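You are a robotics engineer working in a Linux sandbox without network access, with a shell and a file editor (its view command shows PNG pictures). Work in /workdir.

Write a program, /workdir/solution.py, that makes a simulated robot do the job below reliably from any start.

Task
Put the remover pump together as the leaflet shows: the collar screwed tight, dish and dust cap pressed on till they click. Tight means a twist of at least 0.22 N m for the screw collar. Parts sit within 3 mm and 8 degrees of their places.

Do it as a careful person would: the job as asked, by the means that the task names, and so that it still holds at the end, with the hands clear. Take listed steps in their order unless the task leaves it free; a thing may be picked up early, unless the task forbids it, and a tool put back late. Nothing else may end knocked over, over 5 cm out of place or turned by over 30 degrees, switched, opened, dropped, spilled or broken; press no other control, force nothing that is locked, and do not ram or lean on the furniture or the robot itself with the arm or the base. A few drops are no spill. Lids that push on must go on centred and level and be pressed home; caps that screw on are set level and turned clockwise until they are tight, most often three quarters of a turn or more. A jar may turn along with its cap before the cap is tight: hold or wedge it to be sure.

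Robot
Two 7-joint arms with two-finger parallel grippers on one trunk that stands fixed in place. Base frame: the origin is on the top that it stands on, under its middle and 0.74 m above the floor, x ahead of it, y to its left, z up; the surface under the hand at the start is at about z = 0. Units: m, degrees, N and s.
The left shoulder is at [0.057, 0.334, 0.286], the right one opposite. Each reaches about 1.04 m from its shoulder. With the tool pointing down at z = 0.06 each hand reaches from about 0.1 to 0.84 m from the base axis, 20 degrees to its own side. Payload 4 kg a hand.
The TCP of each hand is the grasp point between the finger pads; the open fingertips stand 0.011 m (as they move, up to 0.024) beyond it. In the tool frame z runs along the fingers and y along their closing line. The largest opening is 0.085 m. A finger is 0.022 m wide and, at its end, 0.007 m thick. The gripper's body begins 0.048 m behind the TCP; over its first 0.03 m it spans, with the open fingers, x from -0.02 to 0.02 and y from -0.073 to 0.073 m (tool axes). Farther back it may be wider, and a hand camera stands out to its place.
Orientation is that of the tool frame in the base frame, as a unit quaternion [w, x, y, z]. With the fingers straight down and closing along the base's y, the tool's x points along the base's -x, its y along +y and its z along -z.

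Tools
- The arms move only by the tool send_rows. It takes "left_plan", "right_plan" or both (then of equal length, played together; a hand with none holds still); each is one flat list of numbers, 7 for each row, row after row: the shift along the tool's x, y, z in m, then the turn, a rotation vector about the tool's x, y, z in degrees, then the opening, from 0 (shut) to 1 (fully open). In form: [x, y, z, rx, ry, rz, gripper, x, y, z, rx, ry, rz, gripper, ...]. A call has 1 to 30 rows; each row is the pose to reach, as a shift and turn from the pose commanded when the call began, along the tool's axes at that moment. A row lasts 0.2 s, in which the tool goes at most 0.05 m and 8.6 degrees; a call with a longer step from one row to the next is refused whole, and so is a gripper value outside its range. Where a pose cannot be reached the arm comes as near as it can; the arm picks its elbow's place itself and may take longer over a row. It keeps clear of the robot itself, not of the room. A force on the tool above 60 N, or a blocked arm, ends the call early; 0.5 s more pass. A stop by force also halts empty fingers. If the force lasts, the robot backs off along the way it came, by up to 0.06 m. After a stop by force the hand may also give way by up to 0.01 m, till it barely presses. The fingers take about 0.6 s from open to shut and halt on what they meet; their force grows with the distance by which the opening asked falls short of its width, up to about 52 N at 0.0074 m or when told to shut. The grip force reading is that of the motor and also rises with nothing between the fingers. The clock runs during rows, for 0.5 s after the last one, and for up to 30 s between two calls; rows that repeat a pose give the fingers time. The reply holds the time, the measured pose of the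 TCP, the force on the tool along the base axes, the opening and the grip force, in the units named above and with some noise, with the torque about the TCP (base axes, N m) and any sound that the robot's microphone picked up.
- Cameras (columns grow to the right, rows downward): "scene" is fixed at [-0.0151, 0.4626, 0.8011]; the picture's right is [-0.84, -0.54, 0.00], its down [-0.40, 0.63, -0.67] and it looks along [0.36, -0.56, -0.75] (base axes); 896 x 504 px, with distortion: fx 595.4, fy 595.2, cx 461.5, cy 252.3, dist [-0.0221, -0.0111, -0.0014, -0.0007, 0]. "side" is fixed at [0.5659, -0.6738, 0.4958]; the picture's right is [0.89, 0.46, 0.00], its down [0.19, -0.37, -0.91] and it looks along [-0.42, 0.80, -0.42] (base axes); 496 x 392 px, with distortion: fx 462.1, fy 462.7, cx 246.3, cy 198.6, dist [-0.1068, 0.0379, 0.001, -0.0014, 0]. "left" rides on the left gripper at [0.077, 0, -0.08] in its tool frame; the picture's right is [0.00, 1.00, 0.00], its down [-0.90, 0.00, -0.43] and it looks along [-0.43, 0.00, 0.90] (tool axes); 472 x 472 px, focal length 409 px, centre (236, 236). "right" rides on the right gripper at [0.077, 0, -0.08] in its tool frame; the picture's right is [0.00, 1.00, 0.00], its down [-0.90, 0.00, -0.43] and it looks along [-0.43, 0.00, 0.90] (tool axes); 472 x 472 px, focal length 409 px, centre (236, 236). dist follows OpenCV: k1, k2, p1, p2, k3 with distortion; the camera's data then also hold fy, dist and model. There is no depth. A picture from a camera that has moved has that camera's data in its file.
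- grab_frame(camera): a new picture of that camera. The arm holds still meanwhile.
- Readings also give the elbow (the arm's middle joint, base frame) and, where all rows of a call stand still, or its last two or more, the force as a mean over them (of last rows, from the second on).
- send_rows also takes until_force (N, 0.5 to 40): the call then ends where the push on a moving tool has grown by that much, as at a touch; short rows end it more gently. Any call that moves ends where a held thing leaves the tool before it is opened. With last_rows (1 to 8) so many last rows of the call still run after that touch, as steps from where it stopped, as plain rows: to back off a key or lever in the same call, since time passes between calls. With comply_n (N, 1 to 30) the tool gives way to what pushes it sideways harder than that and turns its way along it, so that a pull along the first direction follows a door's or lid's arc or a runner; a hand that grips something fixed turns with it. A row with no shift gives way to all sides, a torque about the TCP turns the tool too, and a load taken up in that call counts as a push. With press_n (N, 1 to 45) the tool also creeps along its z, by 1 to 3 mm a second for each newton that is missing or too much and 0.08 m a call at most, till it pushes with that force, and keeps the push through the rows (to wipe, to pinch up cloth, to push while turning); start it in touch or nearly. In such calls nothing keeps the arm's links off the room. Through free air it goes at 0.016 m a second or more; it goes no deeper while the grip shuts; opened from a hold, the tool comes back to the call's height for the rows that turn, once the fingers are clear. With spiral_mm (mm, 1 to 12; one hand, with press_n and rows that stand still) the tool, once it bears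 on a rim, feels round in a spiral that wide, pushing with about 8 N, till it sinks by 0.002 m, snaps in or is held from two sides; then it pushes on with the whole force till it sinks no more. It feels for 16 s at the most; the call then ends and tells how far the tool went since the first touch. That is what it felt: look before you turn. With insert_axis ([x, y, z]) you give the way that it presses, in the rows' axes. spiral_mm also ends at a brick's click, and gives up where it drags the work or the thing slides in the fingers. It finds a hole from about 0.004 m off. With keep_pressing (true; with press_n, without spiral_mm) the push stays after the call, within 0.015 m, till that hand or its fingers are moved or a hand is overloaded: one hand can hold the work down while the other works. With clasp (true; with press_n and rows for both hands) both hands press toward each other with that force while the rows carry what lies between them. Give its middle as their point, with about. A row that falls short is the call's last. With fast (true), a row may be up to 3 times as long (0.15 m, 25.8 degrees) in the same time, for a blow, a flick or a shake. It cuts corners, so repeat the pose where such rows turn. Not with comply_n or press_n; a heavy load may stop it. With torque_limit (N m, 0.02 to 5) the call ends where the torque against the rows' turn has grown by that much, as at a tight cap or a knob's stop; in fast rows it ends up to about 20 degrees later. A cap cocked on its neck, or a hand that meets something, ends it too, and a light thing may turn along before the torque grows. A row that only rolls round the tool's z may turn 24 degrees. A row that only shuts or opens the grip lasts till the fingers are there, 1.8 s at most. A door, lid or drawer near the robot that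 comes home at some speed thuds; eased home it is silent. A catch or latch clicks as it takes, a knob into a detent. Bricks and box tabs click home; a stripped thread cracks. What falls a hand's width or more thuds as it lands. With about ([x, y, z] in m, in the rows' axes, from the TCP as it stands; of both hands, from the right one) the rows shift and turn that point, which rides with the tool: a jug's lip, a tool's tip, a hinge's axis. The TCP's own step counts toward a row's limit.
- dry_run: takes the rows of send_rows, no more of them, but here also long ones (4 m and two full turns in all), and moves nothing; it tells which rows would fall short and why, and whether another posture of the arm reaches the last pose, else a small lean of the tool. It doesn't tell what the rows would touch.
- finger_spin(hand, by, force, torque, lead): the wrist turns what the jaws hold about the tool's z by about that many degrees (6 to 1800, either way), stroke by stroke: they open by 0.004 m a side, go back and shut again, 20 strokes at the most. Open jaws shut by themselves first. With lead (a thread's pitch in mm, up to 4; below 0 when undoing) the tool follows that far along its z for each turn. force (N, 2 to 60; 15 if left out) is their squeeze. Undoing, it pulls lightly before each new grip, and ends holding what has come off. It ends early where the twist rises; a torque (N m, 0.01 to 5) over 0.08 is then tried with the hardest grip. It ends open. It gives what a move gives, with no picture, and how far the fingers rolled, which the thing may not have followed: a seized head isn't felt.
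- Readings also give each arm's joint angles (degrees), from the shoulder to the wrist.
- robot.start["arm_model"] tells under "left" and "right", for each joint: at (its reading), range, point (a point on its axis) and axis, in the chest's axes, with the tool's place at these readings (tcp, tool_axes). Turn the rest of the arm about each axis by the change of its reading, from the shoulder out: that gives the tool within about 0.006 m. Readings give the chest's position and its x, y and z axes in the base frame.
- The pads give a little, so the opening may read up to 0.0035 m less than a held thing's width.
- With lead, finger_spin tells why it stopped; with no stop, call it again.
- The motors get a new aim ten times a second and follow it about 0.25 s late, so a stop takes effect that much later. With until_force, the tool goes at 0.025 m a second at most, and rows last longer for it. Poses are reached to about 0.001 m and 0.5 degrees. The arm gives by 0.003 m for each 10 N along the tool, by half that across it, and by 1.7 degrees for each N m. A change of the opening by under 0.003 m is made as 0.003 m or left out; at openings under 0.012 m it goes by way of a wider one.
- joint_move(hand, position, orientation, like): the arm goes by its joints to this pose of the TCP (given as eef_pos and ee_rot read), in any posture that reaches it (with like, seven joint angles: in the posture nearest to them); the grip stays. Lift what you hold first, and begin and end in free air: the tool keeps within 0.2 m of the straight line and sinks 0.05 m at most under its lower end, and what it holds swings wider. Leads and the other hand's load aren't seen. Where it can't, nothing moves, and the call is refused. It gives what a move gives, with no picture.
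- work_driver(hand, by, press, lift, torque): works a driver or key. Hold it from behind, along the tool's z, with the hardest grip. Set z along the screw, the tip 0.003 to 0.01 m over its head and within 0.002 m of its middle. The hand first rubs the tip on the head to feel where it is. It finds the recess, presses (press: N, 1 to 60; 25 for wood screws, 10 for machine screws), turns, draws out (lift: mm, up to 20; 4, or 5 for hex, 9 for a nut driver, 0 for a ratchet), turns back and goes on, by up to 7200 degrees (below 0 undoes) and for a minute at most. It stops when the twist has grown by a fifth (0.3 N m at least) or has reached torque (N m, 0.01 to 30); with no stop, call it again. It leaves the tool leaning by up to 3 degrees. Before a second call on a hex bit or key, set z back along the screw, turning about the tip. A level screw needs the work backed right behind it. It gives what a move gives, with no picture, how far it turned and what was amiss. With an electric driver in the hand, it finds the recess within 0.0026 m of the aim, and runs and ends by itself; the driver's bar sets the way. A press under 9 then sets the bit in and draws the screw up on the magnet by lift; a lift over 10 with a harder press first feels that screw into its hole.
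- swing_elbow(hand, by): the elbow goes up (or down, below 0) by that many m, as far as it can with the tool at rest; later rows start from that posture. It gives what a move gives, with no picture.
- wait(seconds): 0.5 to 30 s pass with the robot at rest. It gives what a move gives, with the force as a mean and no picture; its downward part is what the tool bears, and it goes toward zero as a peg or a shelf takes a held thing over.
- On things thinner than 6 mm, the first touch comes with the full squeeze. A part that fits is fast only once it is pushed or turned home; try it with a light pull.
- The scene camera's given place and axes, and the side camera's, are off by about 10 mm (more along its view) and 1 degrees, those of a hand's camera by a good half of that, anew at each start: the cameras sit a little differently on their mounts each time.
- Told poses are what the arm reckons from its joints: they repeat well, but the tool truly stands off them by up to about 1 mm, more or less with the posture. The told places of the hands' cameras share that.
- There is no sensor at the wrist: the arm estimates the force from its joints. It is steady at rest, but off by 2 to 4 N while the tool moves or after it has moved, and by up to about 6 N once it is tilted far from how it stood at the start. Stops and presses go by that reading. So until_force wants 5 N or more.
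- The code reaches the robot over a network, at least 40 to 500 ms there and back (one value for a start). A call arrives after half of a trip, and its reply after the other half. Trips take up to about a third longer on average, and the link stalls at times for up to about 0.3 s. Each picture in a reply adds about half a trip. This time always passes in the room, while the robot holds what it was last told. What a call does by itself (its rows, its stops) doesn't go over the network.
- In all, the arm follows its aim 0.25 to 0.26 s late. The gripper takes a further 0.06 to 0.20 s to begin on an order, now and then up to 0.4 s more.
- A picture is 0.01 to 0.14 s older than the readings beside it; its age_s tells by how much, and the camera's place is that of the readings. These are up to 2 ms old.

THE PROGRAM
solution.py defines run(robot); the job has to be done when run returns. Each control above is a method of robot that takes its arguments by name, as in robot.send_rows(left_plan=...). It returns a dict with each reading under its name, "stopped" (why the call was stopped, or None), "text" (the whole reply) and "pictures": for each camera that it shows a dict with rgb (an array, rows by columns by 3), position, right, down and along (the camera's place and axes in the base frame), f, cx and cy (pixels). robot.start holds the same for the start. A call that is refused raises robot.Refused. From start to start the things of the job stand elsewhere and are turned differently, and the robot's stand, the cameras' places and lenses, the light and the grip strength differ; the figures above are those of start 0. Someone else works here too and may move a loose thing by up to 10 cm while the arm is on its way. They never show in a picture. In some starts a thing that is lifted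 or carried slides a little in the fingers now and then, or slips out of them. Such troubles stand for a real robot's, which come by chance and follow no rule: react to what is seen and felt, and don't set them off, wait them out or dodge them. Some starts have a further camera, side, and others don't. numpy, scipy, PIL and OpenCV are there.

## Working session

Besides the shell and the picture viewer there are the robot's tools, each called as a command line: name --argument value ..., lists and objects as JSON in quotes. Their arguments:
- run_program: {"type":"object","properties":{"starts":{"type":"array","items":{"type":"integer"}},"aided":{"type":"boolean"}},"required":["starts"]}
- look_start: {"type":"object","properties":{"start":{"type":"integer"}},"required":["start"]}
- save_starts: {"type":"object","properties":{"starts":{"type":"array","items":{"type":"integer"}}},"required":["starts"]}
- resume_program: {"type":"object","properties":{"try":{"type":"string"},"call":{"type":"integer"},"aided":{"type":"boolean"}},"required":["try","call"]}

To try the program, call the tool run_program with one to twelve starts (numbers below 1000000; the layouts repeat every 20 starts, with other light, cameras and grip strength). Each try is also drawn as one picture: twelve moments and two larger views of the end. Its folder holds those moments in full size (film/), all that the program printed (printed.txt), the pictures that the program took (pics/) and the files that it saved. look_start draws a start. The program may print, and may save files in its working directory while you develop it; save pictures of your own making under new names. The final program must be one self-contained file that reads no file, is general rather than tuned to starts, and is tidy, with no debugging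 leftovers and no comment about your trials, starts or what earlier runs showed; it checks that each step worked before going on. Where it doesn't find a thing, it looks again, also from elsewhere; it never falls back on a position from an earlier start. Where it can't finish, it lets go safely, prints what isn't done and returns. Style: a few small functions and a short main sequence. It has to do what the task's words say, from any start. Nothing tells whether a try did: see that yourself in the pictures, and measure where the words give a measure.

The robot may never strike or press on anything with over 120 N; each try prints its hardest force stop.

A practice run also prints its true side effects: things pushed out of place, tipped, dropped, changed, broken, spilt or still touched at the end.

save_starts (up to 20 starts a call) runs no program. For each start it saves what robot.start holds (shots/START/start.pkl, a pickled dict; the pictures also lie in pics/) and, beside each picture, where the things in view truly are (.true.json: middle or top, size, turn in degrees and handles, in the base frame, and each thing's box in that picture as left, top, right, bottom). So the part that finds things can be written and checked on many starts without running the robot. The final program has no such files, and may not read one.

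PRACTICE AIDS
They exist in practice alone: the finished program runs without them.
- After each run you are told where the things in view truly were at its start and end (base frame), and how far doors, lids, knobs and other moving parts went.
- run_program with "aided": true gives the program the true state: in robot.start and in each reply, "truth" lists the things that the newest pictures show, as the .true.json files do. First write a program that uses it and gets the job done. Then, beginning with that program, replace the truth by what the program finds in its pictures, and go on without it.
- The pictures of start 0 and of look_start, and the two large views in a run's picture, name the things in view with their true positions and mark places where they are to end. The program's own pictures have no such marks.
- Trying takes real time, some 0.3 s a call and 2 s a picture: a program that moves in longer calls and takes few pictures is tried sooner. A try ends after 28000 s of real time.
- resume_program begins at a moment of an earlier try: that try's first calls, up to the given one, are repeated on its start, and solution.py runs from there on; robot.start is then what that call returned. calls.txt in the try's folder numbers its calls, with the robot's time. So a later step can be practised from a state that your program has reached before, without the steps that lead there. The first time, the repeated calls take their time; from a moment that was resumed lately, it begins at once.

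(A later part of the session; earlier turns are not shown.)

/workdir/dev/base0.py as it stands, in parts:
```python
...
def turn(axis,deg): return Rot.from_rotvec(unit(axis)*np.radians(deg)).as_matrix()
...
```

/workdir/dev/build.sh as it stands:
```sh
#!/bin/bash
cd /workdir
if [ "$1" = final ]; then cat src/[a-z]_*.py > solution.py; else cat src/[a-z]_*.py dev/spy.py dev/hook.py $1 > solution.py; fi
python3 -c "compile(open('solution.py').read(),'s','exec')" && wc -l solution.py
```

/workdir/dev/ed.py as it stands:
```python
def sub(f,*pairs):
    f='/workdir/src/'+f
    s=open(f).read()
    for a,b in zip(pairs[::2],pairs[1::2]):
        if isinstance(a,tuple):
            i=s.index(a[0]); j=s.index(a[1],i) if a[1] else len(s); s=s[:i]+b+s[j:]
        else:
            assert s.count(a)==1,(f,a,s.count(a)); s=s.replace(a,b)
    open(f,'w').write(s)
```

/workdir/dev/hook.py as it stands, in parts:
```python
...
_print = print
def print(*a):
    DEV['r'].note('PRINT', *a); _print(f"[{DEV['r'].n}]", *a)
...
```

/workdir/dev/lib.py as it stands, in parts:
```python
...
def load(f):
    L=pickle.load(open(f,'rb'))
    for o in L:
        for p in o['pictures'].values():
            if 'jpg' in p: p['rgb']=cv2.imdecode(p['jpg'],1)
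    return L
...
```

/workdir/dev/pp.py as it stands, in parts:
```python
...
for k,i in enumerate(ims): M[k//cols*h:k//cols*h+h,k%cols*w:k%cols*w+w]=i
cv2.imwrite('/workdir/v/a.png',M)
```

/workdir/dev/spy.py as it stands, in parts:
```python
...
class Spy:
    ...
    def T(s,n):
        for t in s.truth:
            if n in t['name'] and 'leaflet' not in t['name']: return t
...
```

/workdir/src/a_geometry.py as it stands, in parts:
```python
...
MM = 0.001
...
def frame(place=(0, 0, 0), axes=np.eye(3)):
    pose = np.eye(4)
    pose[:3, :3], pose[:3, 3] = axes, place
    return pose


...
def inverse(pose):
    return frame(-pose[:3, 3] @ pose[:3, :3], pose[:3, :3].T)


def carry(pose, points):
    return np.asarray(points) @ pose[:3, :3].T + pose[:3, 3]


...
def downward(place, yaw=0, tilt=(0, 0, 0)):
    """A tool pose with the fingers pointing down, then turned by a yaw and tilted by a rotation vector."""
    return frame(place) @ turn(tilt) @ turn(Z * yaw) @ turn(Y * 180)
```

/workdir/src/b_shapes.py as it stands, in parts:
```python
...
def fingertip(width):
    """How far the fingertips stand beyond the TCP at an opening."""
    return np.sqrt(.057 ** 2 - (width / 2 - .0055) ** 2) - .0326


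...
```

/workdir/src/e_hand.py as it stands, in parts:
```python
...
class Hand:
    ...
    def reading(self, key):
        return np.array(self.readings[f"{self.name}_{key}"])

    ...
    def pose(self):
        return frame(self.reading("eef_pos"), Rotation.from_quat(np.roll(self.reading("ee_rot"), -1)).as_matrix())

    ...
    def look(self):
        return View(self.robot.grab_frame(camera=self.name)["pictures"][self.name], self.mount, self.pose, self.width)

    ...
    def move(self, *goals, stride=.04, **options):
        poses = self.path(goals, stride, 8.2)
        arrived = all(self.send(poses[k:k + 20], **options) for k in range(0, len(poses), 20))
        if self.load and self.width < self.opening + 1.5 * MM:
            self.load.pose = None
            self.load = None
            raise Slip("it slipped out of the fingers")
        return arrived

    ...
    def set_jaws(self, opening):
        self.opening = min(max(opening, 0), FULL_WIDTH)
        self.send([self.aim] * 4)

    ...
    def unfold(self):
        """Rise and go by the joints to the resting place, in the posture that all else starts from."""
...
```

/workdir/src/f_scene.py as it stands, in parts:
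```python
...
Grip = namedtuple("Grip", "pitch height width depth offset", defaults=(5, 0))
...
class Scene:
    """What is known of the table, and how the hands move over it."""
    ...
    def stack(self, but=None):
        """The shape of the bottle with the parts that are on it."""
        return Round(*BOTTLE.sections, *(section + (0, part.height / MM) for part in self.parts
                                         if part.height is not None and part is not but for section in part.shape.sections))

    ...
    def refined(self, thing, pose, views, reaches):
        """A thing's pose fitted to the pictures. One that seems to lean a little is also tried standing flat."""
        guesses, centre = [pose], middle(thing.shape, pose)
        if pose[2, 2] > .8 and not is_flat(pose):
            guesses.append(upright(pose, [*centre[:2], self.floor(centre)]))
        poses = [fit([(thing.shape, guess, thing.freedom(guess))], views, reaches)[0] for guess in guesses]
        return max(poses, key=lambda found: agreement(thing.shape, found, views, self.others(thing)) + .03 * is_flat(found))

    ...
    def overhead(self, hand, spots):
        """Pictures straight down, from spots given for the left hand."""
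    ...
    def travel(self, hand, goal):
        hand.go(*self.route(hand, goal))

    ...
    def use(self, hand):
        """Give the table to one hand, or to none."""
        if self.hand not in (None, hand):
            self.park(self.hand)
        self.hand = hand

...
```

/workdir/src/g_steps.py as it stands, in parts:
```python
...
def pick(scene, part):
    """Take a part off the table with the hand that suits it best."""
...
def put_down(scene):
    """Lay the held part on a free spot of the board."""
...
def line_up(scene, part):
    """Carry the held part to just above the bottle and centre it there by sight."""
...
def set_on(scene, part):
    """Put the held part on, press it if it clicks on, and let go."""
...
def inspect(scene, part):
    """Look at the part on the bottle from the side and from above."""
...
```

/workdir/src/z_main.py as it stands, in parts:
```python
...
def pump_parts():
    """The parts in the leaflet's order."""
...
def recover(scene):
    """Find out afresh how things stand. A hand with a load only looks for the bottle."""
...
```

```bash
cd /workdir && ls runs/007_start0 runs/011_start0 runs/010_start0; head -40 runs/007_start0/trace.txt | sed 's/ q=.*//' | cut -c1-170; for k in 010 011; do echo; grep -v picture runs/${k}_start0/trace.txt | head -40 | sed 's/ q=.*//;s/ M=\[[^]]*\]//' | cut -c1-150; done
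```

```text
runs/007_start0:
calls.txt
film.png
log.pkl
printed.txt
solution.py
trace.txt

runs/010_start0:
calls.txt
film.png
log.pkl
printed.txt
solution.py
trace.txt

runs/011_start0:
calls.txt
film.png
log.pkl
printed.txt
solution.py
trace.txt
1 r t=4.6 p=[317.3 -585.6 283.0] F=[0.2 0.4 -0.1] M=[-0.05 0.17 -0.03] w=85.1/0.1  
2 r t=5.6 p=[299.7 -620.0 279.4] F=[1.1 0.3 -0.1] M=[-0.04 0.29 0.05] w=85.1/0.0  
3 r t=7.8 p=[300.0 -620.0 279.8] F=[-1.2 0.6 -0.9] M=[-0.14 -0.07 0.0] w=85.1/0.0  
4 l t=10.9 p=[234.9 81.5 139.8] F=[1.2 0.8 0.8] M=[-0.03 0.16 -0.11] w=55.1/0.1  
5 l t=11.9 p=[235.6 81.2 70.5] F=[-1.3 -0.7 1.9] M=[0.1 -0.23 0.06] w=55.1/0.0  
6 picture left 
## seal [235.33  81.25  18.  ] [-0.   0.  57.3]
7 l t=12.9 p=[235.6 81.3 40.9] F=[-0.6 -1.7 1.0] M=[0.38 0.04 0.13] w=55.1/0.0  
8 l t=14.3 p=[235.5 81.4 40.9] F=[-0.3 -1.8 0.8] M=[0.39 0.07 0.14] w=37.4/0.2  
9 picture left 
10 l t=15.6 p=[235.5 81.3 40.9] F=[-0.4 -1.7 0.7] M=[0.37 0.06 0.14] w=34.4/0.5  
11 picture left 
12 l t=17.2 p=[235.5 81.3 40.9] F=[0.1 -1.7 0.6] M=[0.37 0.11 0.13] w=30.7/0.3  
13 picture left 
14 l t=18.7 p=[235.5 81.3 40.9] F=[-0.1 -1.7 0.8] M=[0.37 0.1 0.14] w=39.6/0.1  
15 l t=20.1 p=[235.5 81.3 41.0] F=[-0.1 -1.9 1.6] M=[0.4 0.1 0.12] w=33.3/1.0  
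16 l t=21.3 p=[234.8 81.6 151.2] F=[-0.5 -0.7 -0.3] M=[0.2 -0.03 0.03] w=32.9/0.0  
17 picture left 
## inhand [ 0.44 -0.69 22.82] [ -0.22  -0.1  -57.3 ]
## truth seal ([0.236, 0.082, 0.02], -83.0, 0, [0.037, 0.037, 0.004])
18 l t=22.8 p=[325.5 0.5 125.4] F=[0.4 0.1 1.7] M=[0.16 0.06 0.01] w=32.9/0.0  
19 picture left 
## bottle [325.65   1.83  10.5 ] [ 0.   0.  57.3]
## seal [326.31   0.28 102.14] [-0.04 -0.31 57.3 ]
20 l t=23.8 p=[324.9 1.9 125.1] F=[1.0 -1.1 0.4] M=[0.36 0.12 -0.05] w=32.9/0.1  
21 l t=26.4 p=[325.0 1.6 111.0] F=[-0.6 1.2 2.8] M=[0.03 -0.06 0.01] w=32.9/0.1 {'until_force': 5} ["stopped in row 10 (left hand): the force on the tool changed by as mu
22 picture left 
## truth seal ([0.236, 0.082, 0.02], -83.0, 0, [0.037, 0.037, 0.004])
23 l t=27.9 p=[325.0 1.6 111.0] F=[-0.6 0.9 1.8] M=[0.04 -0.09 0.01] w=54.8/0.2  
24 l t=28.7 p=[324.4 1.5 141.8] F=[-0.5 -0.9 -1.9] M=[0.35 -0.19 -0.22] w=54.8/0.1  
25 picture left 
## truth seal ([0.236, 0.082, 0.02], -83.0, 0, [0.037, 0.037, 0.004])
## truth bottle ([0.326, 0.001, 0.051], -83.0, 0, [0.054, 0.054, 0.081])
26 l t=29.6 p=[324.6 1.0 181.7] F=[-0.8 -0.1 -1.1] M=[0.06 -0.07 -0.06] w=54.8/0.1  
27 l t=33.0 p=[264.7 208.4 140.0] F=[0.0 -1.5 1.5] M=[0.44 -0.06 -0.06] w=40.0/0.1  
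28 l t=34.3 p=[264.4 208.5 40.1] F=[0.1 -1.7 1.6] M=[0.51 -0.16 0.01] w=40.0/0.0  
29 l t=35.1 p=[265.2 207.5 39.1] F=[-0.2 0.2 2.4] M=[0.23 -0.14 0.04] w=40.0/0.0  
30 l t=35.9 p=[264.8 208.3 39.8] F=[-1.0 -0.8 0.9] M=[0.34 -0.22 -0.06] w=40.0/0.0  
31 l t=36.7 p=[263.8 207.4 39.5] F=[0.2 0.1 0.1] M=[0.24 0.01 -0.05] w=40.0/0.1  
32 l t=37.5 p=[264.7 208.1 39.8] F=[0.0 0.0 -0.6] M=[0.26 -0.01 -0.06] w=40.0/0.1  

1 l t=3.0 p=[235.3 81.2 138.9] F=[0.5 1.1 2.3] w=48.5/0.1  
2 l t=4.2 p=[234.3 81.7 37.9] F=[-0.3 0.3 2.4] w=48.5/0.0  
3 l t=5.6 p=[235.0 81.1 38.1] F=[0.1 -0.9 0.6] w=33.7/0.5  
5 l t=6.6 p=[235.0 81.2 52.9] F=[0.4 -1.9 0.0] w=34.0/0.7  
## truth seal ([0.235, 0.081, 0.034], -83.0, 1, [0.037, 0.037, 0.004])
7 l t=8.0 p=[235.3 80.7 44.3] F=[-0.2 0.8 19.7] w=34.0/2.2  
8 l t=10.2 p=[235.0 80.7 44.6] F=[0.8 -1.5 1.4] w=48.5/0.0  
9 l t=11.1 p=[235.5 81.7 32.8] F=[0.2 0.1 1.8] w=48.5/0.0  
10 l t=12.7 p=[235.0 82.2 33.2] F=[-2.1 0.0 3.7] w=30.0/1.5  
12 l t=13.7 p=[235.6 81.3 47.7] F=[0.3 0.7 -0.6] w=29.6/0.2  
## truth seal ([0.236, 0.08, 0.031], -83.0, 0, [0.037, 0.037, 0.004])
14 l t=14.8 p=[235.8 81.5 39.0] F=[-0.6 -0.5 4.7] w=29.6/1.3  
15 l t=16.2 p=[235.8 81.4 38.8] F=[-0.6 -0.9 2.9] w=48.5/0.0  
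16 l t=17.0 p=[235.8 81.4 38.8] F=[-0.5 -0.8 3.1] w=48.5/0.0  
17 l t=18.6 p=[235.3 81.3 38.7] F=[0.1 -0.5 1.6] w=25.9/1.6  
19 l t=19.6 p=[235.4 80.7 53.8] F=[-0.9 -0.7 -0.7] w=25.9/1.8  
## truth seal ([0.236, 0.08, 0.035], -84.0, 0, [0.037, 0.037, 0.004])
21 l t=20.9 p=[234.8 81.3 39.2] F=[-0.3 -1.2 0.8] w=25.9/1.3  
22 l t=22.3 p=[235.6 80.9 39.4] F=[-0.3 -0.2 1.1] w=47.7/0.2  
23 l t=23.1 p=[235.0 80.7 59.0] F=[-0.6 -0.2 -2.1] w=47.7/0.1  
## seal [236.11  81.42  18.  ] [ 0.   0.  57.3]
25 l t=24.9 p=[234.6 81.4 58.7] F=[-0.9 -0.5 -1.8] w=17.8/0.0  
26 l t=25.7 p=[223.4 80.0 51.9] F=[0.3 -0.2 1.1] w=17.8/0.0  
28 l t=27.4 p=[223.3 79.9 42.8] F=[-0.2 -1.3 1.6] w=17.8/0.0 {'until_force': 6} 
30 l t=28.9 p=[223.2 80.0 42.6] F=[-0.3 -1.2 1.0] w=10.7/0.0  
32 l t=30.3 p=[223.2 80.1 42.6] F=[-0.4 -1.2 1.1] w=10.0/13.8  
34 l t=31.2 p=[223.2 79.6 57.9] F=[0.4 -0.3 -0.8] w=10.0/14.5  
## truth seal ([0.236, 0.081, 0.035], -82.0, 0, [0.037, 0.037, 0.004])

1 l t=158.2 p=[325.4 1.2 114.9] F=[0.7 0.1 10.0] w=46.2/35.8 {'press_n': 12} 
## truth collar ([0.326, 0.001, 0.101], 92.0, 0, [0.047, 0.047, 0.031])
## truth bottle ([0.326, 0.001, 0.05], -83.0, 0, [0.054, 0.054, 0.081])
## truth barrel None
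## truth plunger ([0.326, 0.002, 0.109], -84.0, 0, [0.014, 0.014, 0.032])
3 l t=161.2 p=[325.5 -0.1 112.4] F=[-0.2 1.9 19.9] w=46.2/30.2 {'press_n': 20 'torque_limit': 0.3} 
## truth collar ([0.326, 0.0, 0.1], 10.0, 0, [0.047, 0.047, 0.031])
## truth bottle ([0.326, 0.0, 0.05], -84.0, 0, [0.054, 0.054, 0.081])
## truth barrel None
## truth plunger ([0.326, 0.001, 0.109], -84.0, 0, [0.014, 0.014, 0.032])
5 l t=193.7 p=[324.1 -0.2 112.9] F=[0.3 0.4 2.1] w=68.4/0.1 {'by': 360 'force': 15 'torque': 0.3 'lead': 3} ['fingers rolled: 360.0' 'strokes: 3']
## truth collar ([0.326, 0.001, 0.1], 9.0, 0, [0.047, 0.047, 0.031])
## truth bottle ([0.326, 0.001, 0.051], -36.0, 0, [0.054, 0.054, 0.081])
## truth barrel None
## truth plunger ([0.327, 0.002, 0.109], -37.0, 0, [0.014, 0.014, 0.032])
7 l t=226.3 p=[322.3 0.6 114.5] F=[-0.1 -0.1 0.7] w=68.4/0.0 {'by': 360 'force': 15 'torque': 0.3 'lead': 3} ['fingers rolled: 360.0' 'strokes: 3']
## truth collar ([0.325, 0.002, 0.099], 9.0, 0, [0.047, 0.047, 0.031])
## truth bottle ([0.325, 0.002, 0.051], 37.0, 0, [0.054, 0.054, 0.081])
## truth barrel None
## truth plunger ([0.326, 0.001, 0.109], 35.0, 1, [0.014, 0.014, 0.032])
9 l t=258.9 p=[322.1 0.7 115.5] F=[-1.1 -0.7 0.5] w=68.4/0.1 {'by': 360 'force': 15 'torque': 0.3 'lead': 3} ['fingers rolled: 360.0' 'strokes: 3']
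## truth collar ([0.325, 0.001, 0.099], 8.0, 0, [0.047, 0.047, 0.031])
## truth bottle ([0.325, 0.001, 0.051], 107.0, 0, [0.054, 0.054, 0.081])
## truth barrel None
## truth plunger ([0.326, 0.0, 0.109], 106.0, 0, [0.014, 0.014, 0.032])
```

```bash
cd /workdir && python3 - <<'E'
import pickle,cv2,numpy as np,re
L=pickle.load(open('runs/010_start0/log.pkl','rb')); ims=[]
for o in L:
    for c,p in o['pictures'].items():
        if 'jpg' in p: p['rgb']=cv2.imdecode(p['jpg'],1)
        im=p['rgb'][230:430,116:356,::-1]; im=np.uint8(255*(im/255.)**.55); im=cv2.resize(im,None,fx=1.5,fy=1.5,interpolation=cv2.INTER_CUBIC); cv2.putText(im,o['name'],(3,14),0,.5,(0,0,255)); ims.append(im)
for f in ('037_start316/pics/051_right','037_start316/pics/058_right','037_start316/pics/060_right'):
    im=cv2.imread(f'runs/{f}.png'); im=im[230:430,116:356] if '051' in f else im[230:430,30:270]; im=np.uint8(255*(im/255.)**.55); ims.append(cv2.resize(im,None,fx=1.5,fy=1.5,interpolation=cv2.INTER_CUBIC))
cols=4;h,w=ims[0].shape[:2]; M=np.zeros((-(-len(ims)//cols)*h,cols*w,3),np.uint8)
for k,i in enumerate(ims): M[k//cols*h:k//cols*h+h,k%cols*w:k%cols*w+w]=i
cv2.imwrite('/workdir/v/a.png',M)
E
```

```text
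(no output)
```

View /workdir/v/a.png

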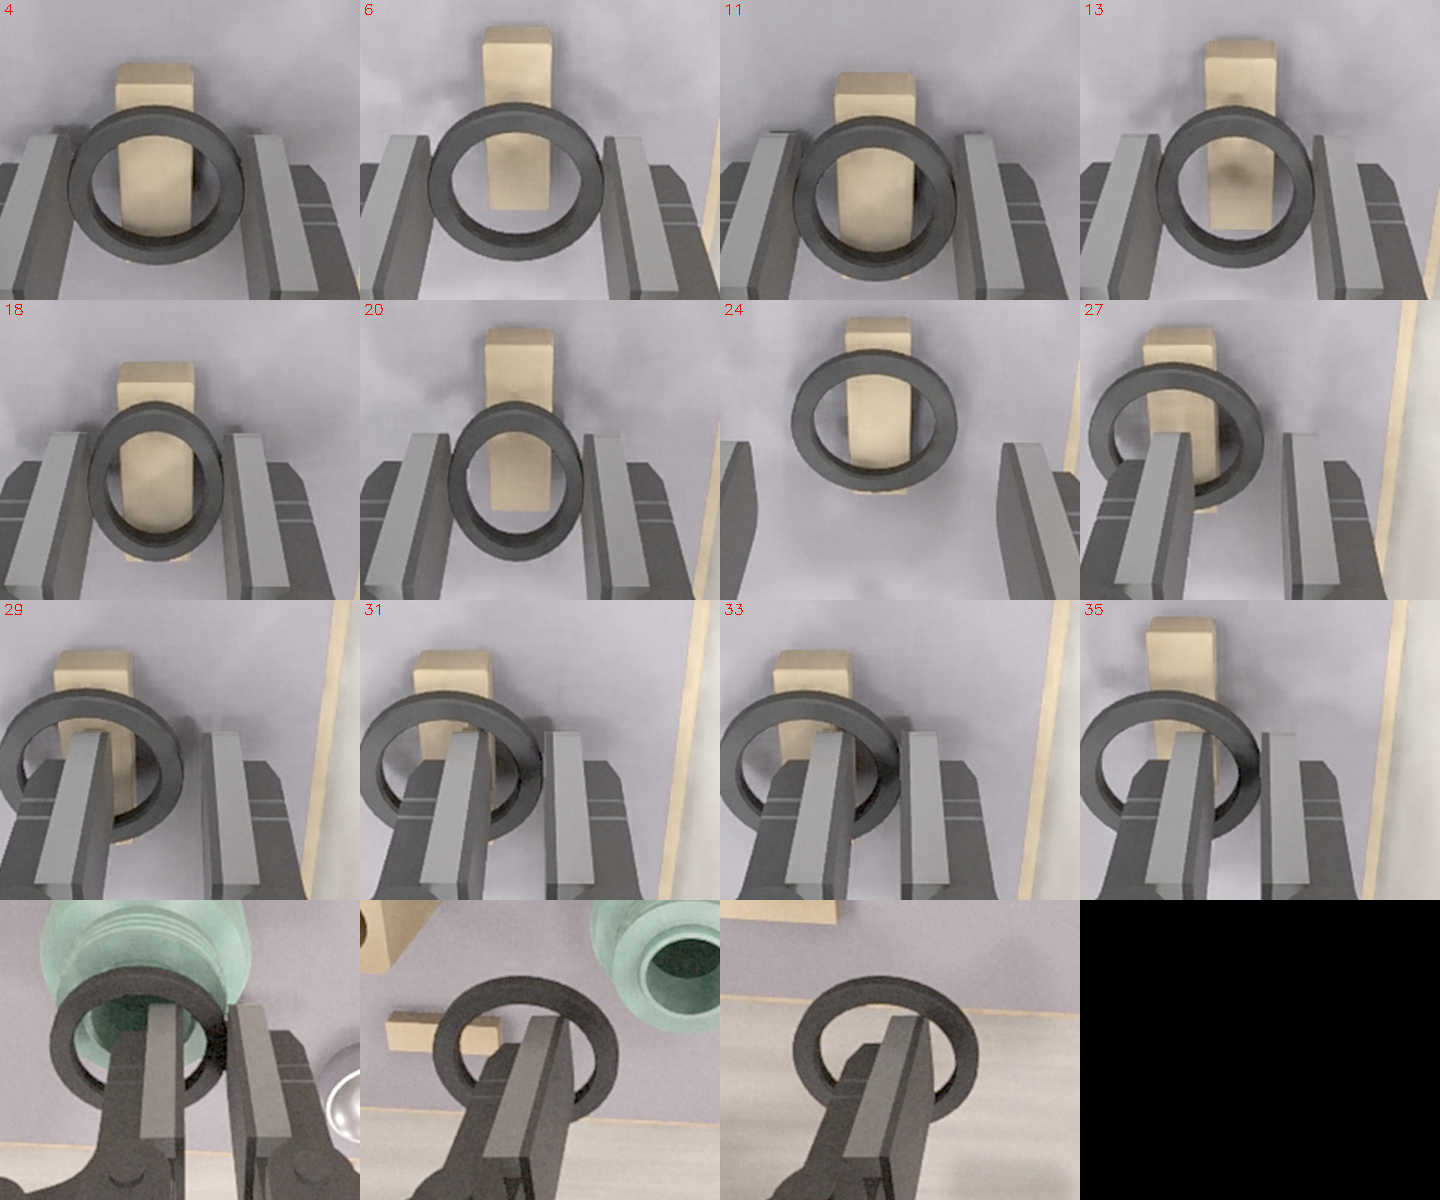

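```bash
cd /workdir && python3 - <<'E'
exec(open('/workdir/dev/ed.py').read())
sub('e_hand.py','self.width < self.opening + 1.5 * MM:','self.width < (self.grip.width - 2.5) * MM:')
E
cat > dev/x13.py <<'E'

def _run(robot):
    r = robot; scene = Scene(robot, pump_parts()); part = scene.parts[0]; rng = np.random.default_rng()
    for h in scene.hands: h.unfold()
    recover(scene)
    def tru(tag):
        h = scene.hand; h.look(); t = r.T('seal')
        if t is None: return tag + ' unseen'
        p = carry(inverse(h.pose), t['centre']) - Z * fingertip(h.width)
        return f"{tag} {np.round(p * 1e3).astype(int).tolist()} t{t['tilt']}"
    for k in range(7):
        w = int(rng.choice([33, 30, 27])); line = []
        part.grips, part.squeeze, part.slack = [Grip(0, 2, w, 5 if k == 0 else 2.5)], 0, (47 - w) * MM
        part.failed_grasps = []; part.drags = 5
        line.append(f"w{w} from z{part.pose[2, 3] * 1e3:.0f}")
        try:
            pick(scene, part); line.append(tru('grip'))
            h = scene.hand
            if k % 2 == 0:
                line_up(scene, part); line.append(tru('lined'))
                set_on(scene, part); inspect(scene, part)
                line.append(f"on {np.round((np.array(r.T('seal')['centre']) - r.T('bottle')['centre']) * 1e3 - (0, 0, 39)).tolist()} t{r.T('seal')['tilt']}")
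                part.height = None; scene.bottle.shape = scene.stack()
            else:
                put_down(scene); line.append(tru('put'))
        except Mishap as e:
            line.append('TROUBLE ' + str(e)); scene.hand.look()
        _print(*line)
        t = r.T('seal')
        if t is None:
            scene.overhead(scene.hand, [(.3, .1)]); t = r.T('seal')
        if t is None: break
        part.pose = frame(np.array(t['centre']) - Z * .002); part.height = None
        if scene.bottle.pose is None: break
E
dev/build.sh dev/x13.py
```

```text
1389 solution.py
```

run_program --starts '[312,316,317]' --aided true

```text
start 312: the program ran to its end; ended at 354 s after 153 calls; force stops 0; side effects: none; picture: runs/038_start312/film.png
truly, at the start (base frame, m): neck seal middle [0.246, 0.009, 0.02], turned -96.0 degrees; pump barrel middle [0.377, -0.006, 0.016], turned 106.0 degrees; coil spring middle [0.291, 0.054, 0.024], turned 152.0 degrees; pump plunger middle [0.261, 0.16, 0.016], turned -170.0 degrees; screw collar middle [0.325, -0.166, 0.025], turned 83.0 degrees; pump dish middle [0.242, -0.06, 0.018], turned -167.0 degrees; dust cap middle [0.385, -0.21, 0.02], turned -15.0 degrees; remover pump leaflet middle [0.545, -0.123, 0.133], turned -96.0 degrees; ribbon reel middle [0.533, -0.436, 0.015], turned -6.0 degrees; pump bottle middle [0.316, -0.089, 0.051], turned -96.0 degrees; small work board middle [0.276, -0.085, 0.037], turned -96.0 degrees; ribbon reel middle [0.478, -0.561, 0.015], turned -6.0 degrees
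truly, at the end (base frame, m): neck seal middle [0.271, -0.027, 0.012], turned -102.0 degrees; pump barrel middle [0.377, -0.007, 0.016], turned 105.0 degrees; coil spring middle [0.291, 0.054, 0.024], turned 152.0 degrees; pump plunger middle [0.261, 0.16, 0.016], turned -170.0 degrees; screw collar middle [0.325, -0.166, 0.025], turned 83.0 degrees; pump dish middle [0.242, -0.06, 0.018], turned -167.0 degrees; dust cap middle [0.385, -0.21, 0.02], turned -15.0 degrees; pump bottle middle [0.316, -0.089, 0.051], turned -96.0 degrees; small work board middle [0.276, -0.085, 0.037], turned -96.0 degrees; purple shorts middle [0.322, 0.462, 0.038], its own corners (two of the hem, then the upper outer ends) [[0.306, 0.418, 0.005], [0.437, 0.413, 0.005], [0.447, 0.516, 0.01], [0.303, 0.558, 0.006]], the middle of its top edge [0.4, 0.474, 0.005], 18% lying open; washing tub middle [0.343, 0.466, 0.043], turned -6.0 degrees; remover pump leaflet middle [0.545, -0.123, 0.133], turned -96.0 degrees; wrapping paper pack middle [0.612, 0.31, 0.016], turned -93.0 degrees
w33 from z18 grip [0, 0, -5] t0 TROUBLE it has shifted in the fingers
w27 from z18 grip [0, 0, -2] t0 put [-62, -63, 98] t0
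w27 from z18 grip [0, 0, 1] t0 TROUBLE it has shifted in the fingers
w33 from z18 grip [0, 1, -2] t0 put [-61, -64, 99] t0
w27 from z18 grip [0, 0, -2] t0 TROUBLE it has shifted in the fingers
w33 from z10 grip [1, 0, -2] t0 put [-123, 27, 107] t0
w27 from z10 grip [0, 0, -2] t0 TROUBLE it has shifted in the fingers

start 316: the program ran to its end; ended at 286 s after 144 calls; force stops 0; side effects: none; picture: runs/038_start316/film.png
truly, at the start (base frame, m): neck seal middle [0.251, 0.131, 0.02], turned -88.0 degrees; pump barrel middle [0.387, -0.142, 0.019], turned -31.0 degrees; coil spring middle [0.283, 0.008, 0.024], turned 13.0 degrees; pump plunger middle [0.279, 0.307, 0.016], turned -84.0 degrees; screw collar middle [0.396, -0.022, 0.022], turned 111.0 degrees; pump dish middle [0.256, -0.049, 0.018], turned -88.0 degrees; dust cap middle [0.297, -0.177, 0.03], turned 95.0 degrees; remover pump leaflet middle [0.554, 0.106, 0.133], turned -86.0 degrees; pump bottle middle [0.334, 0.044, 0.051], turned -88.0 degrees; small work board middle [0.294, 0.043, 0.037], turned -88.0 degrees; ribbon reel middle [0.602, -0.265, 0.015], turned 2.0 degrees; ribbon reel middle [0.567, -0.397, 0.015], turned 2.0 degrees; wrapping paper pack middle [0.567, 0.484, 0.016], turned -85.0 degrees
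truly, at the end (base frame, m): neck seal middle [0.255, 0.148, 0.017], turned -91.0 degrees; pump barrel middle [0.387, -0.142, 0.019], turned -31.0 degrees; coil spring middle [0.283, 0.008, 0.024], turned 13.0 degrees; pump plunger middle [0.279, 0.307, 0.016], turned -84.0 degrees; screw collar middle [0.396, -0.022, 0.022], turned 111.0 degrees; pump dish middle [0.256, -0.049, 0.018], turned -88.0 degrees; dust cap middle [0.297, -0.177, 0.03], turned 95.0 degrees; pump bottle middle [0.334, 0.044, 0.051], turned -88.0 degrees; small work board middle [0.294, 0.043, 0.037], turned -88.0 degrees; purple shorts middle [0.257, 0.59, 0.038], its own corners (two of the hem, then the upper outer ends) [[0.248, 0.544, 0.005], [0.378, 0.559, 0.005], [0.372, 0.663, 0.01], [0.223, 0.682, 0.006]], the middle of its top edge [0.331, 0.614, 0.005], 18% lying open; washing tub middle [0.277, 0.597, 0.043], turned 2.0 degrees; remover pump leaflet middle [0.554, 0.106, 0.133], turned -86.0 degrees; wrapping paper pack middle [0.567, 0.484, 0.016], turned -85.0 degrees
w27 from z18 grip [0, 0, -4] t0 TROUBLE it has shifted in the fingers
w30 from z18 grip [0, 0, -3] t0 put [199, 98, 99] t0
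w33 from z18 grip [0, 0, -2] t0 TROUBLE it has shifted in the fingers
w30 from z18 grip [0, 0, -3] t0 put [201, 106, 98] t26
w27 from z18 grip [4, 5, 0] t20 TROUBLE it has shifted in the fingers
w27 from z16 grip [1, 5, 2] t16 put [69, 229, 102] t15
w30 from z15 TROUBLE the fingers missed it

start 317: the program ran to its end; ended at 240 s after 128 calls; force stops 0; side effects: none; picture: runs/038_start317/film.png
truly, at the start (base frame, m): neck seal middle [0.188, 0.067, 0.02], turned -95.0 degrees; pump barrel middle [0.341, 0.002, 0.011], turned 148.0 degrees; coil spring middle [0.335, 0.094, 0.007], turned -99.0 degrees; pump plunger middle [0.275, 0.237, 0.006], turned 37.0 degrees; screw collar middle [0.288, -0.115, 0.025], turned -30.0 degrees; pump dish middle [0.165, -0.296, 0.008], turned 81.0 degrees; dust cap middle [0.262, -0.199, 0.03], turned 37.0 degrees; remover pump leaflet middle [0.49, -0.048, 0.133], turned -95.0 degrees; pump bottle middle [0.261, -0.029, 0.051], turned -95.0 degrees; small work board middle [0.221, -0.026, 0.037], turned -95.0 degrees; wrapping paper pack middle [0.544, 0.379, 0.016], turned -92.0 degrees; ribbon reel middle [0.489, -0.369, 0.015], turned -5.0 degrees; ribbon reel middle [0.439, -0.495, 0.015], turned -5.0 degrees
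truly, at the end (base frame, m): neck seal middle [0.265, -0.018, 0.09], turned -117.0 degrees; pump barrel middle [0.341, 0.002, 0.011], turned 148.0 degrees; coil spring middle [0.335, 0.094, 0.007], turned -99.0 degrees; pump plunger middle [0.275, 0.237, 0.006], turned 37.0 degrees; screw collar middle [0.288, -0.115, 0.025], turned -30.0 degrees; pump dish middle [0.165, -0.296, 0.008], turned 81.0 degrees; dust cap middle [0.262, -0.199, 0.03], turned 37.0 degrees; pump bottle middle [0.261, -0.029, 0.051], turned -95.0 degrees; small work board middle [0.221, -0.026, 0.037], turned -95.0 degrees; remover pump leaflet middle [0.49, -0.048, 0.133], turned -95.0 degrees; purple shorts middle [0.249, 0.522, 0.038], its own corners (two of the hem, then the upper outer ends) [[0.235, 0.478, 0.005], [0.366, 0.476, 0.005], [0.372, 0.58, 0.01], [0.226, 0.618, 0.006]], the middle of its top edge [0.326, 0.536, 0.005], 18% lying open; washing tub middle [0.27, 0.527, 0.043], turned -5.0 degrees
w33 from z18 grip [1, 1, -5] t0 TROUBLE it has shifted in the fingers
w33 from z10 grip [9, -14, 1] t0 put [5, -113, 107] t0
w27 from z10 grip [-1, 1, -2] t0 lined [0, 0, 0] t1 TROUBLE it does not sit on the bottle
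w27 from z89 TROUBLE the fingers missed it
w27 from z89 TROUBLE the fingers missed it
w30 from z89 TROUBLE the fingers missed it
w33 from z88 TROUBLE the fingers missed it
```

```bash
cd /workdir && cat > dev/x14.py <<'E'

def _run(robot):
    r = robot; scene = Scene(robot, pump_parts()); part = scene.parts[0]; rng = np.random.default_rng()
    for h in scene.hands: h.unfold()
    recover(scene)
    def tru(tag):
        h = scene.hand; h.look(); t = r.T('seal')
        if t is None: return tag + ' unseen'
        p = carry(inverse(h.pose), t['centre']) - Z * fingertip(h.width)
        return f"{tag} {np.round(p * 1e3).astype(int).tolist()}t{t['tilt']} {h.width*1e3:.1f}/{h.reading('grip_force')}".replace(', ', ',')
    for w, stride in ((32, .004), (28, .004), (32, .01), (22, .02)):
        line = []
        part.grips, part.squeeze, part.slack = [Grip(0, 2, w, 5 if part.pose[2, 3] > .016 else 2.5)], 0, (47 - w) * MM
        part.failed_grasps = []; part.drags = 5
        line.append(f"w{w} s{stride} from z{part.pose[2, 3] * 1e3:.0f}")
        try:
            pick(scene, part); line.append(tru('grip'))
            h = scene.hand; g = h.aim
            for z, s in ((.01, stride), (.03, stride), (.07, stride), (.15, .04)):
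                h.move(frame(Z * z) @ g, stride=s); line.append(tru(str(z)))
            h.move(frame(Z * .02) @ g, stride=.02); line.append(tru('back'))
            h.move(frame(Z * .002) @ g, stride=.004); h.load = None; h.set_jaws(.047); h.move(frame(Z * .05) @ g)
        except Mishap as e:
            line.append('TROUBLE ' + str(e))
        _print(*line); scene.hand.look()
        t = r.T('seal')
        if t is None: break
        part.pose = frame(np.array(t['centre']) - Z * .002)
E
dev/build.sh dev/x14.py
```

```text
1383 solution.py
```

run_program --starts '[318]' --aided true

```text
start 318: the program ran to its end; ended at 174 s after 117 calls; force stops 0; side effects: none; picture: runs/039_start318/film.png
truly, at the start (base frame, m): neck seal middle [0.32, 0.154, 0.02], turned -96.0 degrees; pump barrel middle [0.477, -0.026, 0.011], turned -4.0 degrees; coil spring middle [0.384, -0.092, 0.024], turned 68.0 degrees; pump plunger middle [0.457, 0.276, 0.026], turned -93.0 degrees; screw collar middle [0.387, -0.025, 0.025], turned 41.0 degrees; pump dish middle [0.3, -0.025, 0.018], turned -96.0 degrees; dust cap middle [0.317, -0.142, 0.03], turned -50.0 degrees; pump bottle middle [0.39, 0.057, 0.051], turned -96.0 degrees; remover pump leaflet middle [0.619, 0.033, 0.133], turned -96.0 degrees; small work board middle [0.351, 0.061, 0.037], turned -96.0 degrees
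truly, at the end (base frame, m): neck seal middle [0.32, 0.153, 0.02], turned -93.0 degrees; pump barrel middle [0.477, -0.026, 0.011], turned -4.0 degrees; coil spring middle [0.384, -0.092, 0.024], turned 68.0 degrees; pump plunger middle [0.457, 0.276, 0.026], turned -93.0 degrees; screw collar middle [0.387, -0.024, 0.025], turned 41.0 degrees; pump dish middle [0.3, -0.025, 0.018], turned -96.0 degrees; dust cap middle [0.317, -0.142, 0.03], turned -50.0 degrees; small work board middle [0.351, 0.061, 0.037], turned -96.0 degrees; pump bottle middle [0.391, 0.057, 0.051], turned -96.0 degrees; remover pump leaflet middle [0.619, 0.033, 0.133], turned -96.0 degrees; purple shorts middle [0.391, 0.608, 0.038], its own corners (two of the hem, then the upper outer ends) [[0.376, 0.564, 0.005], [0.507, 0.56, 0.005], [0.515, 0.664, 0.01], [0.371, 0.704, 0.006]], the middle of its top edge [0.468, 0.621, 0.005], 18% lying open; washing tub middle [0.412, 0.612, 0.043], turned -6.0 degrees
w32 s0.004 from z18 grip [-1,0,-4]t0 32.5/0.9 0.01 [-2,1,5]t0 31.8/0.1 0.03 [-6,0,25]t0 32.5/0.1 0.07 [-16,1,64]t0 32.5/0.0 0.15 [-31,-1,142]t0 31.8/0.1 back [-5,2,15]t0 31.8/0.0
w28 s0.004 from z18 grip [1,1,-5]t0 28.7/0.3 0.01 [-2,1,5]t1 28.0/0.1 0.03 [-7,1,24]t0 28.3/0.0 0.07 [-14,1,64]t0 28.3/0.0 0.15 [-31,1,141]t0 28.3/0.0 back [-4,1,14]t0 28.3/0.0
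w32 s0.01 from z18 grip [1,1,-5]t0 32.5/0.5 0.01 [-2,1,4]t0 32.5/0.1 0.03 [-7,0,24]t0 32.5/0.2 0.07 [-15,0,63]t0 32.5/0.0 0.15 [-31,0,142]t0 32.5/0.0 back [-5,1,14]t0 32.5/0.1
w22 s0.02 from z18 grip [0,1,-6]t0 20.6/3.4 0.01 [0,0,-6]t0 20.6/3.4 0.03 [0,0,-5]t0 20.6/3.4 0.07 [0,1,-6]t1 20.6/3.1 0.15 [0,0,-6]t1 20.6/3.4 back [0,1,-5]t1 20.6/3.5
```

```bash
cd /workdir && cat > dev/x15.py <<'E'

VARIANTS = [(0, .5, 3), (0, -.7, 3), (0, 1.5, 3), (20, 0, 3), (32, 0, 3)]
def _run(robot):
    r = robot; scene = Scene(robot, pump_parts()); part = scene.parts[0]; rng = np.random.default_rng(); out = open('cycles.txt', 'w')
    for h in scene.hands: h.unfold()
    h = scene.hands[1]; scene.use(h); home = np.array(r.T('seal')['centre'])
    def tru():
        h.look(); t = r.T('seal')
        if t is None: return None
        return np.round((np.array(t['centre']) - h.pose[:3, 3]) * 1e3).astype(int).tolist() + [t['tilt']]
    c = home; h.opening = .018
    scene.travel(h, downward(c + Z * .08, -120))
    for k in range(36):
        lean, tip, squeeze = VARIANTS[rng.integers(len(VARIANTS))]; L = np.radians(lean)
        lo, hi = (-4 * np.tan(L), 4 / np.tan(L)) if lean else (0, 22)
        inner = np.sqrt(13.6 ** 2 - ((hi - lo) / 2) ** 2); w = (18.4 - inner - .4) * MM
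        def tool(c):
            return downward(c - Z * .002, yaw) @ frame(np.array([-(lo + hi) / 2, (18.4 + inner) / 2, -tip]) * MM) @ turn(Y * lean) @ frame([.011, 0, -fingertip(w)])
        yaw = rng.uniform(-150, -80); g = tool(c + rng.normal(0, .5 * MM, 3) * (1, 1, 0))
        h.opening = w + .008
        h.move(frame(Z * .03) @ g); ok = h.move(g, stride=5 * MM, until_force=9); h.set_jaws(w - squeeze * MM)
        w0, f0, z0 = h.width, h.reading('grip_force'), np.round((c - h.pose[:3, 3]) * 1e3).astype(int).tolist()
        h.move(frame(Z * .12) @ g, frame([.06, -.05, .12]) @ g); w1, f1, a = h.width, h.reading('grip_force'), tru()
        g = tool(home)
        h.move(frame(Z * .12) @ g, frame(Z * .01) @ g); h.move(frame(Z * .001) @ g, stride=3 * MM); h.set_jaws(h.width + .008); h.move(frame(Z * .08) @ g); b = tru()
        builtins.print(repr(dict(k=k, v=(lean, tip, squeeze), ok=ok, w0=round(w0 * 1e3, 1), f0=float(f0), z0=z0, w1=round(w1 * 1e3, 1), f1=float(f1), a=a, b=b)), file=out); out.flush()
        for _ in range(3):
            t = r.T('seal')
            if t is not None and t['centre'][2] > .05 and b[2] > -40:
                h.move(frame(Z * .005) @ g); h.set_jaws(.08); h.set_jaws(.02); h.move(frame(Z * .08) @ g); b = tru(); builtins.print('# shake', b, file=out)
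        if r.T('seal') is None: scene.overhead(h, [(.3, .1)])
        t = r.T('seal')
        if t is None or t['centre'][2] > .05: break
        c = np.array(t['centre'])
        h.move(frame(Z * (.16 - h.aim[2, 3])) @ h.aim, downward([*c[:2], .16], yaw))
E
dev/build.sh dev/x15.py
```

```text
1390 solution.py
```

run_program --starts '[312,316,317,315]' --aided true

```text
start 312: the program ran to its end; ended at 138 s after 76 calls; force stops 0; side effects: rp seal is still touched; picture: runs/040_start312/film.png
truly, at the start (base frame, m): neck seal middle [0.246, 0.009, 0.02], turned -96.0 degrees; pump barrel middle [0.377, -0.006, 0.016], turned 106.0 degrees; coil spring middle [0.291, 0.054, 0.024], turned 152.0 degrees; pump plunger middle [0.261, 0.16, 0.016], turned -170.0 degrees; screw collar middle [0.325, -0.166, 0.025], turned 83.0 degrees; pump dish middle [0.242, -0.06, 0.018], turned -167.0 degrees; dust cap middle [0.385, -0.21, 0.02], turned -15.0 degrees; remover pump leaflet middle [0.545, -0.123, 0.133], turned -96.0 degrees; ribbon reel middle [0.533, -0.436, 0.015], turned -6.0 degrees; pump bottle middle [0.316, -0.089, 0.051], turned -96.0 degrees; small work board middle [0.276, -0.085, 0.037], turned -96.0 degrees; ribbon reel middle [0.478, -0.561, 0.015], turned -6.0 degrees
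truly, at the end (base frame, m): neck seal middle [0.243, 0.013, 0.1], turned -73.0 degrees; pump barrel middle [0.377, -0.007, 0.016], turned 105.0 degrees; coil spring middle [0.291, 0.054, 0.024], turned 152.0 degrees; pump plunger middle [0.261, 0.16, 0.016], turned -170.0 degrees; screw collar middle [0.325, -0.166, 0.025], turned 83.0 degrees; pump dish middle [0.242, -0.06, 0.018], turned -167.0 degrees; dust cap middle [0.385, -0.21, 0.02], turned -15.0 degrees; pump bottle middle [0.316, -0.089, 0.051], turned -96.0 degrees; small work board middle [0.276, -0.085, 0.037], turned -96.0 degrees; remover pump leaflet middle [0.545, -0.123, 0.133], turned -96.0 degrees; purple shorts middle [0.322, 0.462, 0.038], its own corners (two of the hem, then the upper outer ends) [[0.306, 0.418, 0.005], [0.437, 0.413, 0.005], [0.447, 0.516, 0.01], [0.303, 0.558, 0.006]], the middle of its top edge [0.4, 0.474, 0.005], 18% lying open; washing tub middle [0.343, 0.466, 0.043], turned -6.0 degrees

start 316: the program ran to its end; ended at 555 s after 406 calls; force stops 0; side effects: none; picture: runs/040_start316/film.png
truly, at the start (base frame, m): neck seal middle [0.251, 0.131, 0.02], turned -88.0 degrees; pump barrel middle [0.387, -0.142, 0.019], turned -31.0 degrees; coil spring middle [0.283, 0.008, 0.024], turned 13.0 degrees; pump plunger middle [0.279, 0.307, 0.016], turned -84.0 degrees; screw collar middle [0.396, -0.022, 0.022], turned 111.0 degrees; pump dish middle [0.256, -0.049, 0.018], turned -88.0 degrees; dust cap middle [0.297, -0.177, 0.03], turned 95.0 degrees; remover pump leaflet middle [0.554, 0.106, 0.133], turned -86.0 degrees; pump bottle middle [0.334, 0.044, 0.051], turned -88.0 degrees; small work board middle [0.294,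 0.043, 0.037], turned -88.0 degrees; ribbon reel middle [0.602, -0.265, 0.015], turned 2.0 degrees; ribbon reel middle [0.567, -0.397, 0.015], turned 2.0 degrees; wrapping paper pack middle [0.567, 0.484, 0.016], turned -85.0 degrees
truly, at the end (base frame, m): neck seal middle [0.25, 0.129, 0.02], turned -78.0 degrees; pump barrel middle [0.387, -0.142, 0.019], turned -31.0 degrees; coil spring middle [0.283, 0.008, 0.024], turned 13.0 degrees; pump plunger middle [0.279, 0.307, 0.016], turned -84.0 degrees; screw collar middle [0.398, -0.022, 0.022], turned 111.0 degrees; pump dish middle [0.256, -0.049, 0.018], turned -88.0 degrees; dust cap middle [0.297, -0.177, 0.03], turned 95.0 degrees; pump bottle middle [0.338, 0.025, 0.051], turned -82.0 degrees; small work board middle [0.294, 0.043, 0.037], turned -88.0 degrees; remover pump leaflet middle [0.554, 0.106, 0.133], turned -86.0 degrees; purple shorts middle [0.257, 0.59, 0.038], its own corners (two of the hem, then the upper outer ends) [[0.248, 0.544, 0.005], [0.378, 0.559, 0.005], [0.372, 0.663, 0.01], [0.223, 0.682, 0.006]], the middle of its top edge [0.331, 0.614, 0.005], 18% lying open; washing tub middle [0.277, 0.597, 0.043], turned 2.0 degrees; wrapping paper pack middle [0.567, 0.484, 0.016], turned -85.0 degrees

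start 317: the program ran to its end; ended at 525 s after 356 calls; force stops 0; side effects: rp seal is still touched; picture: runs/040_start317/film.png
truly, at the start (base frame, m): neck seal middle [0.188, 0.067, 0.02], turned -95.0 degrees; pump barrel middle [0.341, 0.002, 0.011], turned 148.0 degrees; coil spring middle [0.335, 0.094, 0.007], turned -99.0 degrees; pump plunger middle [0.275, 0.237, 0.006], turned 37.0 degrees; screw collar middle [0.288, -0.115, 0.025], turned -30.0 degrees; pump dish middle [0.165, -0.296, 0.008], turned 81.0 degrees; dust cap middle [0.262, -0.199, 0.03], turned 37.0 degrees; remover pump leaflet middle [0.49, -0.048, 0.133], turned -95.0 degrees; pump bottle middle [0.261, -0.029, 0.051], turned -95.0 degrees; small work board middle [0.221, -0.026, 0.037], turned -95.0 degrees; wrapping paper pack middle [0.544, 0.379, 0.016], turned -92.0 degrees; ribbon reel middle [0.489, -0.369, 0.015], turned -5.0 degrees; ribbon reel middle [0.439, -0.495, 0.015], turned -5.0 degrees
truly, at the end (base frame, m): neck seal middle [0.184, 0.07, 0.102], turned -56.0 degrees; pump barrel middle [0.341, 0.002, 0.011], turned 148.0 degrees; coil spring middle [0.344, 0.093, 0.007], turned -96.0 degrees; pump plunger middle [0.275, 0.237, 0.006], turned 37.0 degrees; screw collar middle [0.291, -0.117, 0.025], turned -31.0 degrees; pump dish middle [0.165, -0.296, 0.008], turned 81.0 degrees; dust cap middle [0.265, -0.2, 0.03], turned 36.0 degrees; pump bottle middle [0.267, -0.03, 0.051], turned -96.0 degrees; small work board middle [0.227, -0.026, 0.037], turned -96.0 degrees; remover pump leaflet middle [0.49, -0.048, 0.133], turned -95.0 degrees; purple shorts middle [0.249, 0.522, 0.038], its own corners (two of the hem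, then the upper outer ends) [[0.235, 0.478, 0.005], [0.366, 0.476, 0.005], [0.372, 0.58, 0.01], [0.226, 0.618, 0.006]], the middle of its top edge [0.326, 0.536, 0.005], 18% lying open; washing tub middle [0.27, 0.527, 0.043], turned -5.0 degrees

start 315: the program ran to its end; ended at 581 s after 404 calls; force stops 0; side effects: none; picture: runs/040_start315/film.png
truly, at the start (base frame, m): neck seal middle [0.284, 0.163, 0.02], turned -92.0 degrees; pump barrel middle [0.418, 0.241, 0.015], turned 123.0 degrees; coil spring middle [0.326, -0.027, 0.024], turned 59.0 degrees; pump plunger middle [0.346, 0.296, 0.026], turned -108.0 degrees; screw collar middle [0.434, 0.034, 0.015], turned 35.0 degrees; pump dish middle [0.351, -0.191, 0.008], turned 111.0 degrees; dust cap middle [0.289, -0.13, 0.03], turned 4.0 degrees; remover pump leaflet middle [0.59, 0.064, 0.133], turned -92.0 degrees; ribbon reel middle [0.605, -0.257, 0.015], turned -2.0 degrees; pump bottle middle [0.361, 0.071, 0.051], turned -92.0 degrees; ribbon reel middle [0.561, -0.386, 0.015], turned -2.0 degrees; small work board middle [0.321, 0.072, 0.037], turned -92.0 degrees; wrapping paper pack middle [0.624, 0.493, 0.016], turned -89.0 degrees
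truly, at the end (base frame, m): neck seal middle [0.285, 0.163, 0.02], turned 59.0 degrees; pump barrel middle [0.418, 0.241, 0.015], turned 123.0 degrees; coil spring middle [0.326, -0.027, 0.024], turned 59.0 degrees; pump plunger middle [0.345, 0.297, 0.026], turned -108.0 degrees; screw collar middle [0.434, 0.034, 0.015], turned 35.0 degrees; pump dish middle [0.351, -0.191, 0.008], turned 111.0 degrees; dust cap middle [0.289, -0.13, 0.03], turned 4.0 degrees; pump bottle middle [0.364, 0.063, 0.051], turned -99.0 degrees; small work board middle [0.32, 0.072, 0.037], turned -92.0 degrees; purple shorts middle [0.323, 0.621, 0.038], its own corners (two of the hem, then the upper outer ends) [[0.31, 0.576, 0.005], [0.441, 0.581, 0.005], [0.443, 0.685, 0.01], [0.296, 0.715, 0.006]], the middle of its top edge [0.399, 0.639, 0.005], 18% lying open; remover pump leaflet middle [0.59, 0.064, 0.133], turned -92.0 degrees; washing tub middle [0.343, 0.627, 0.043], turned -2.0 degrees
```

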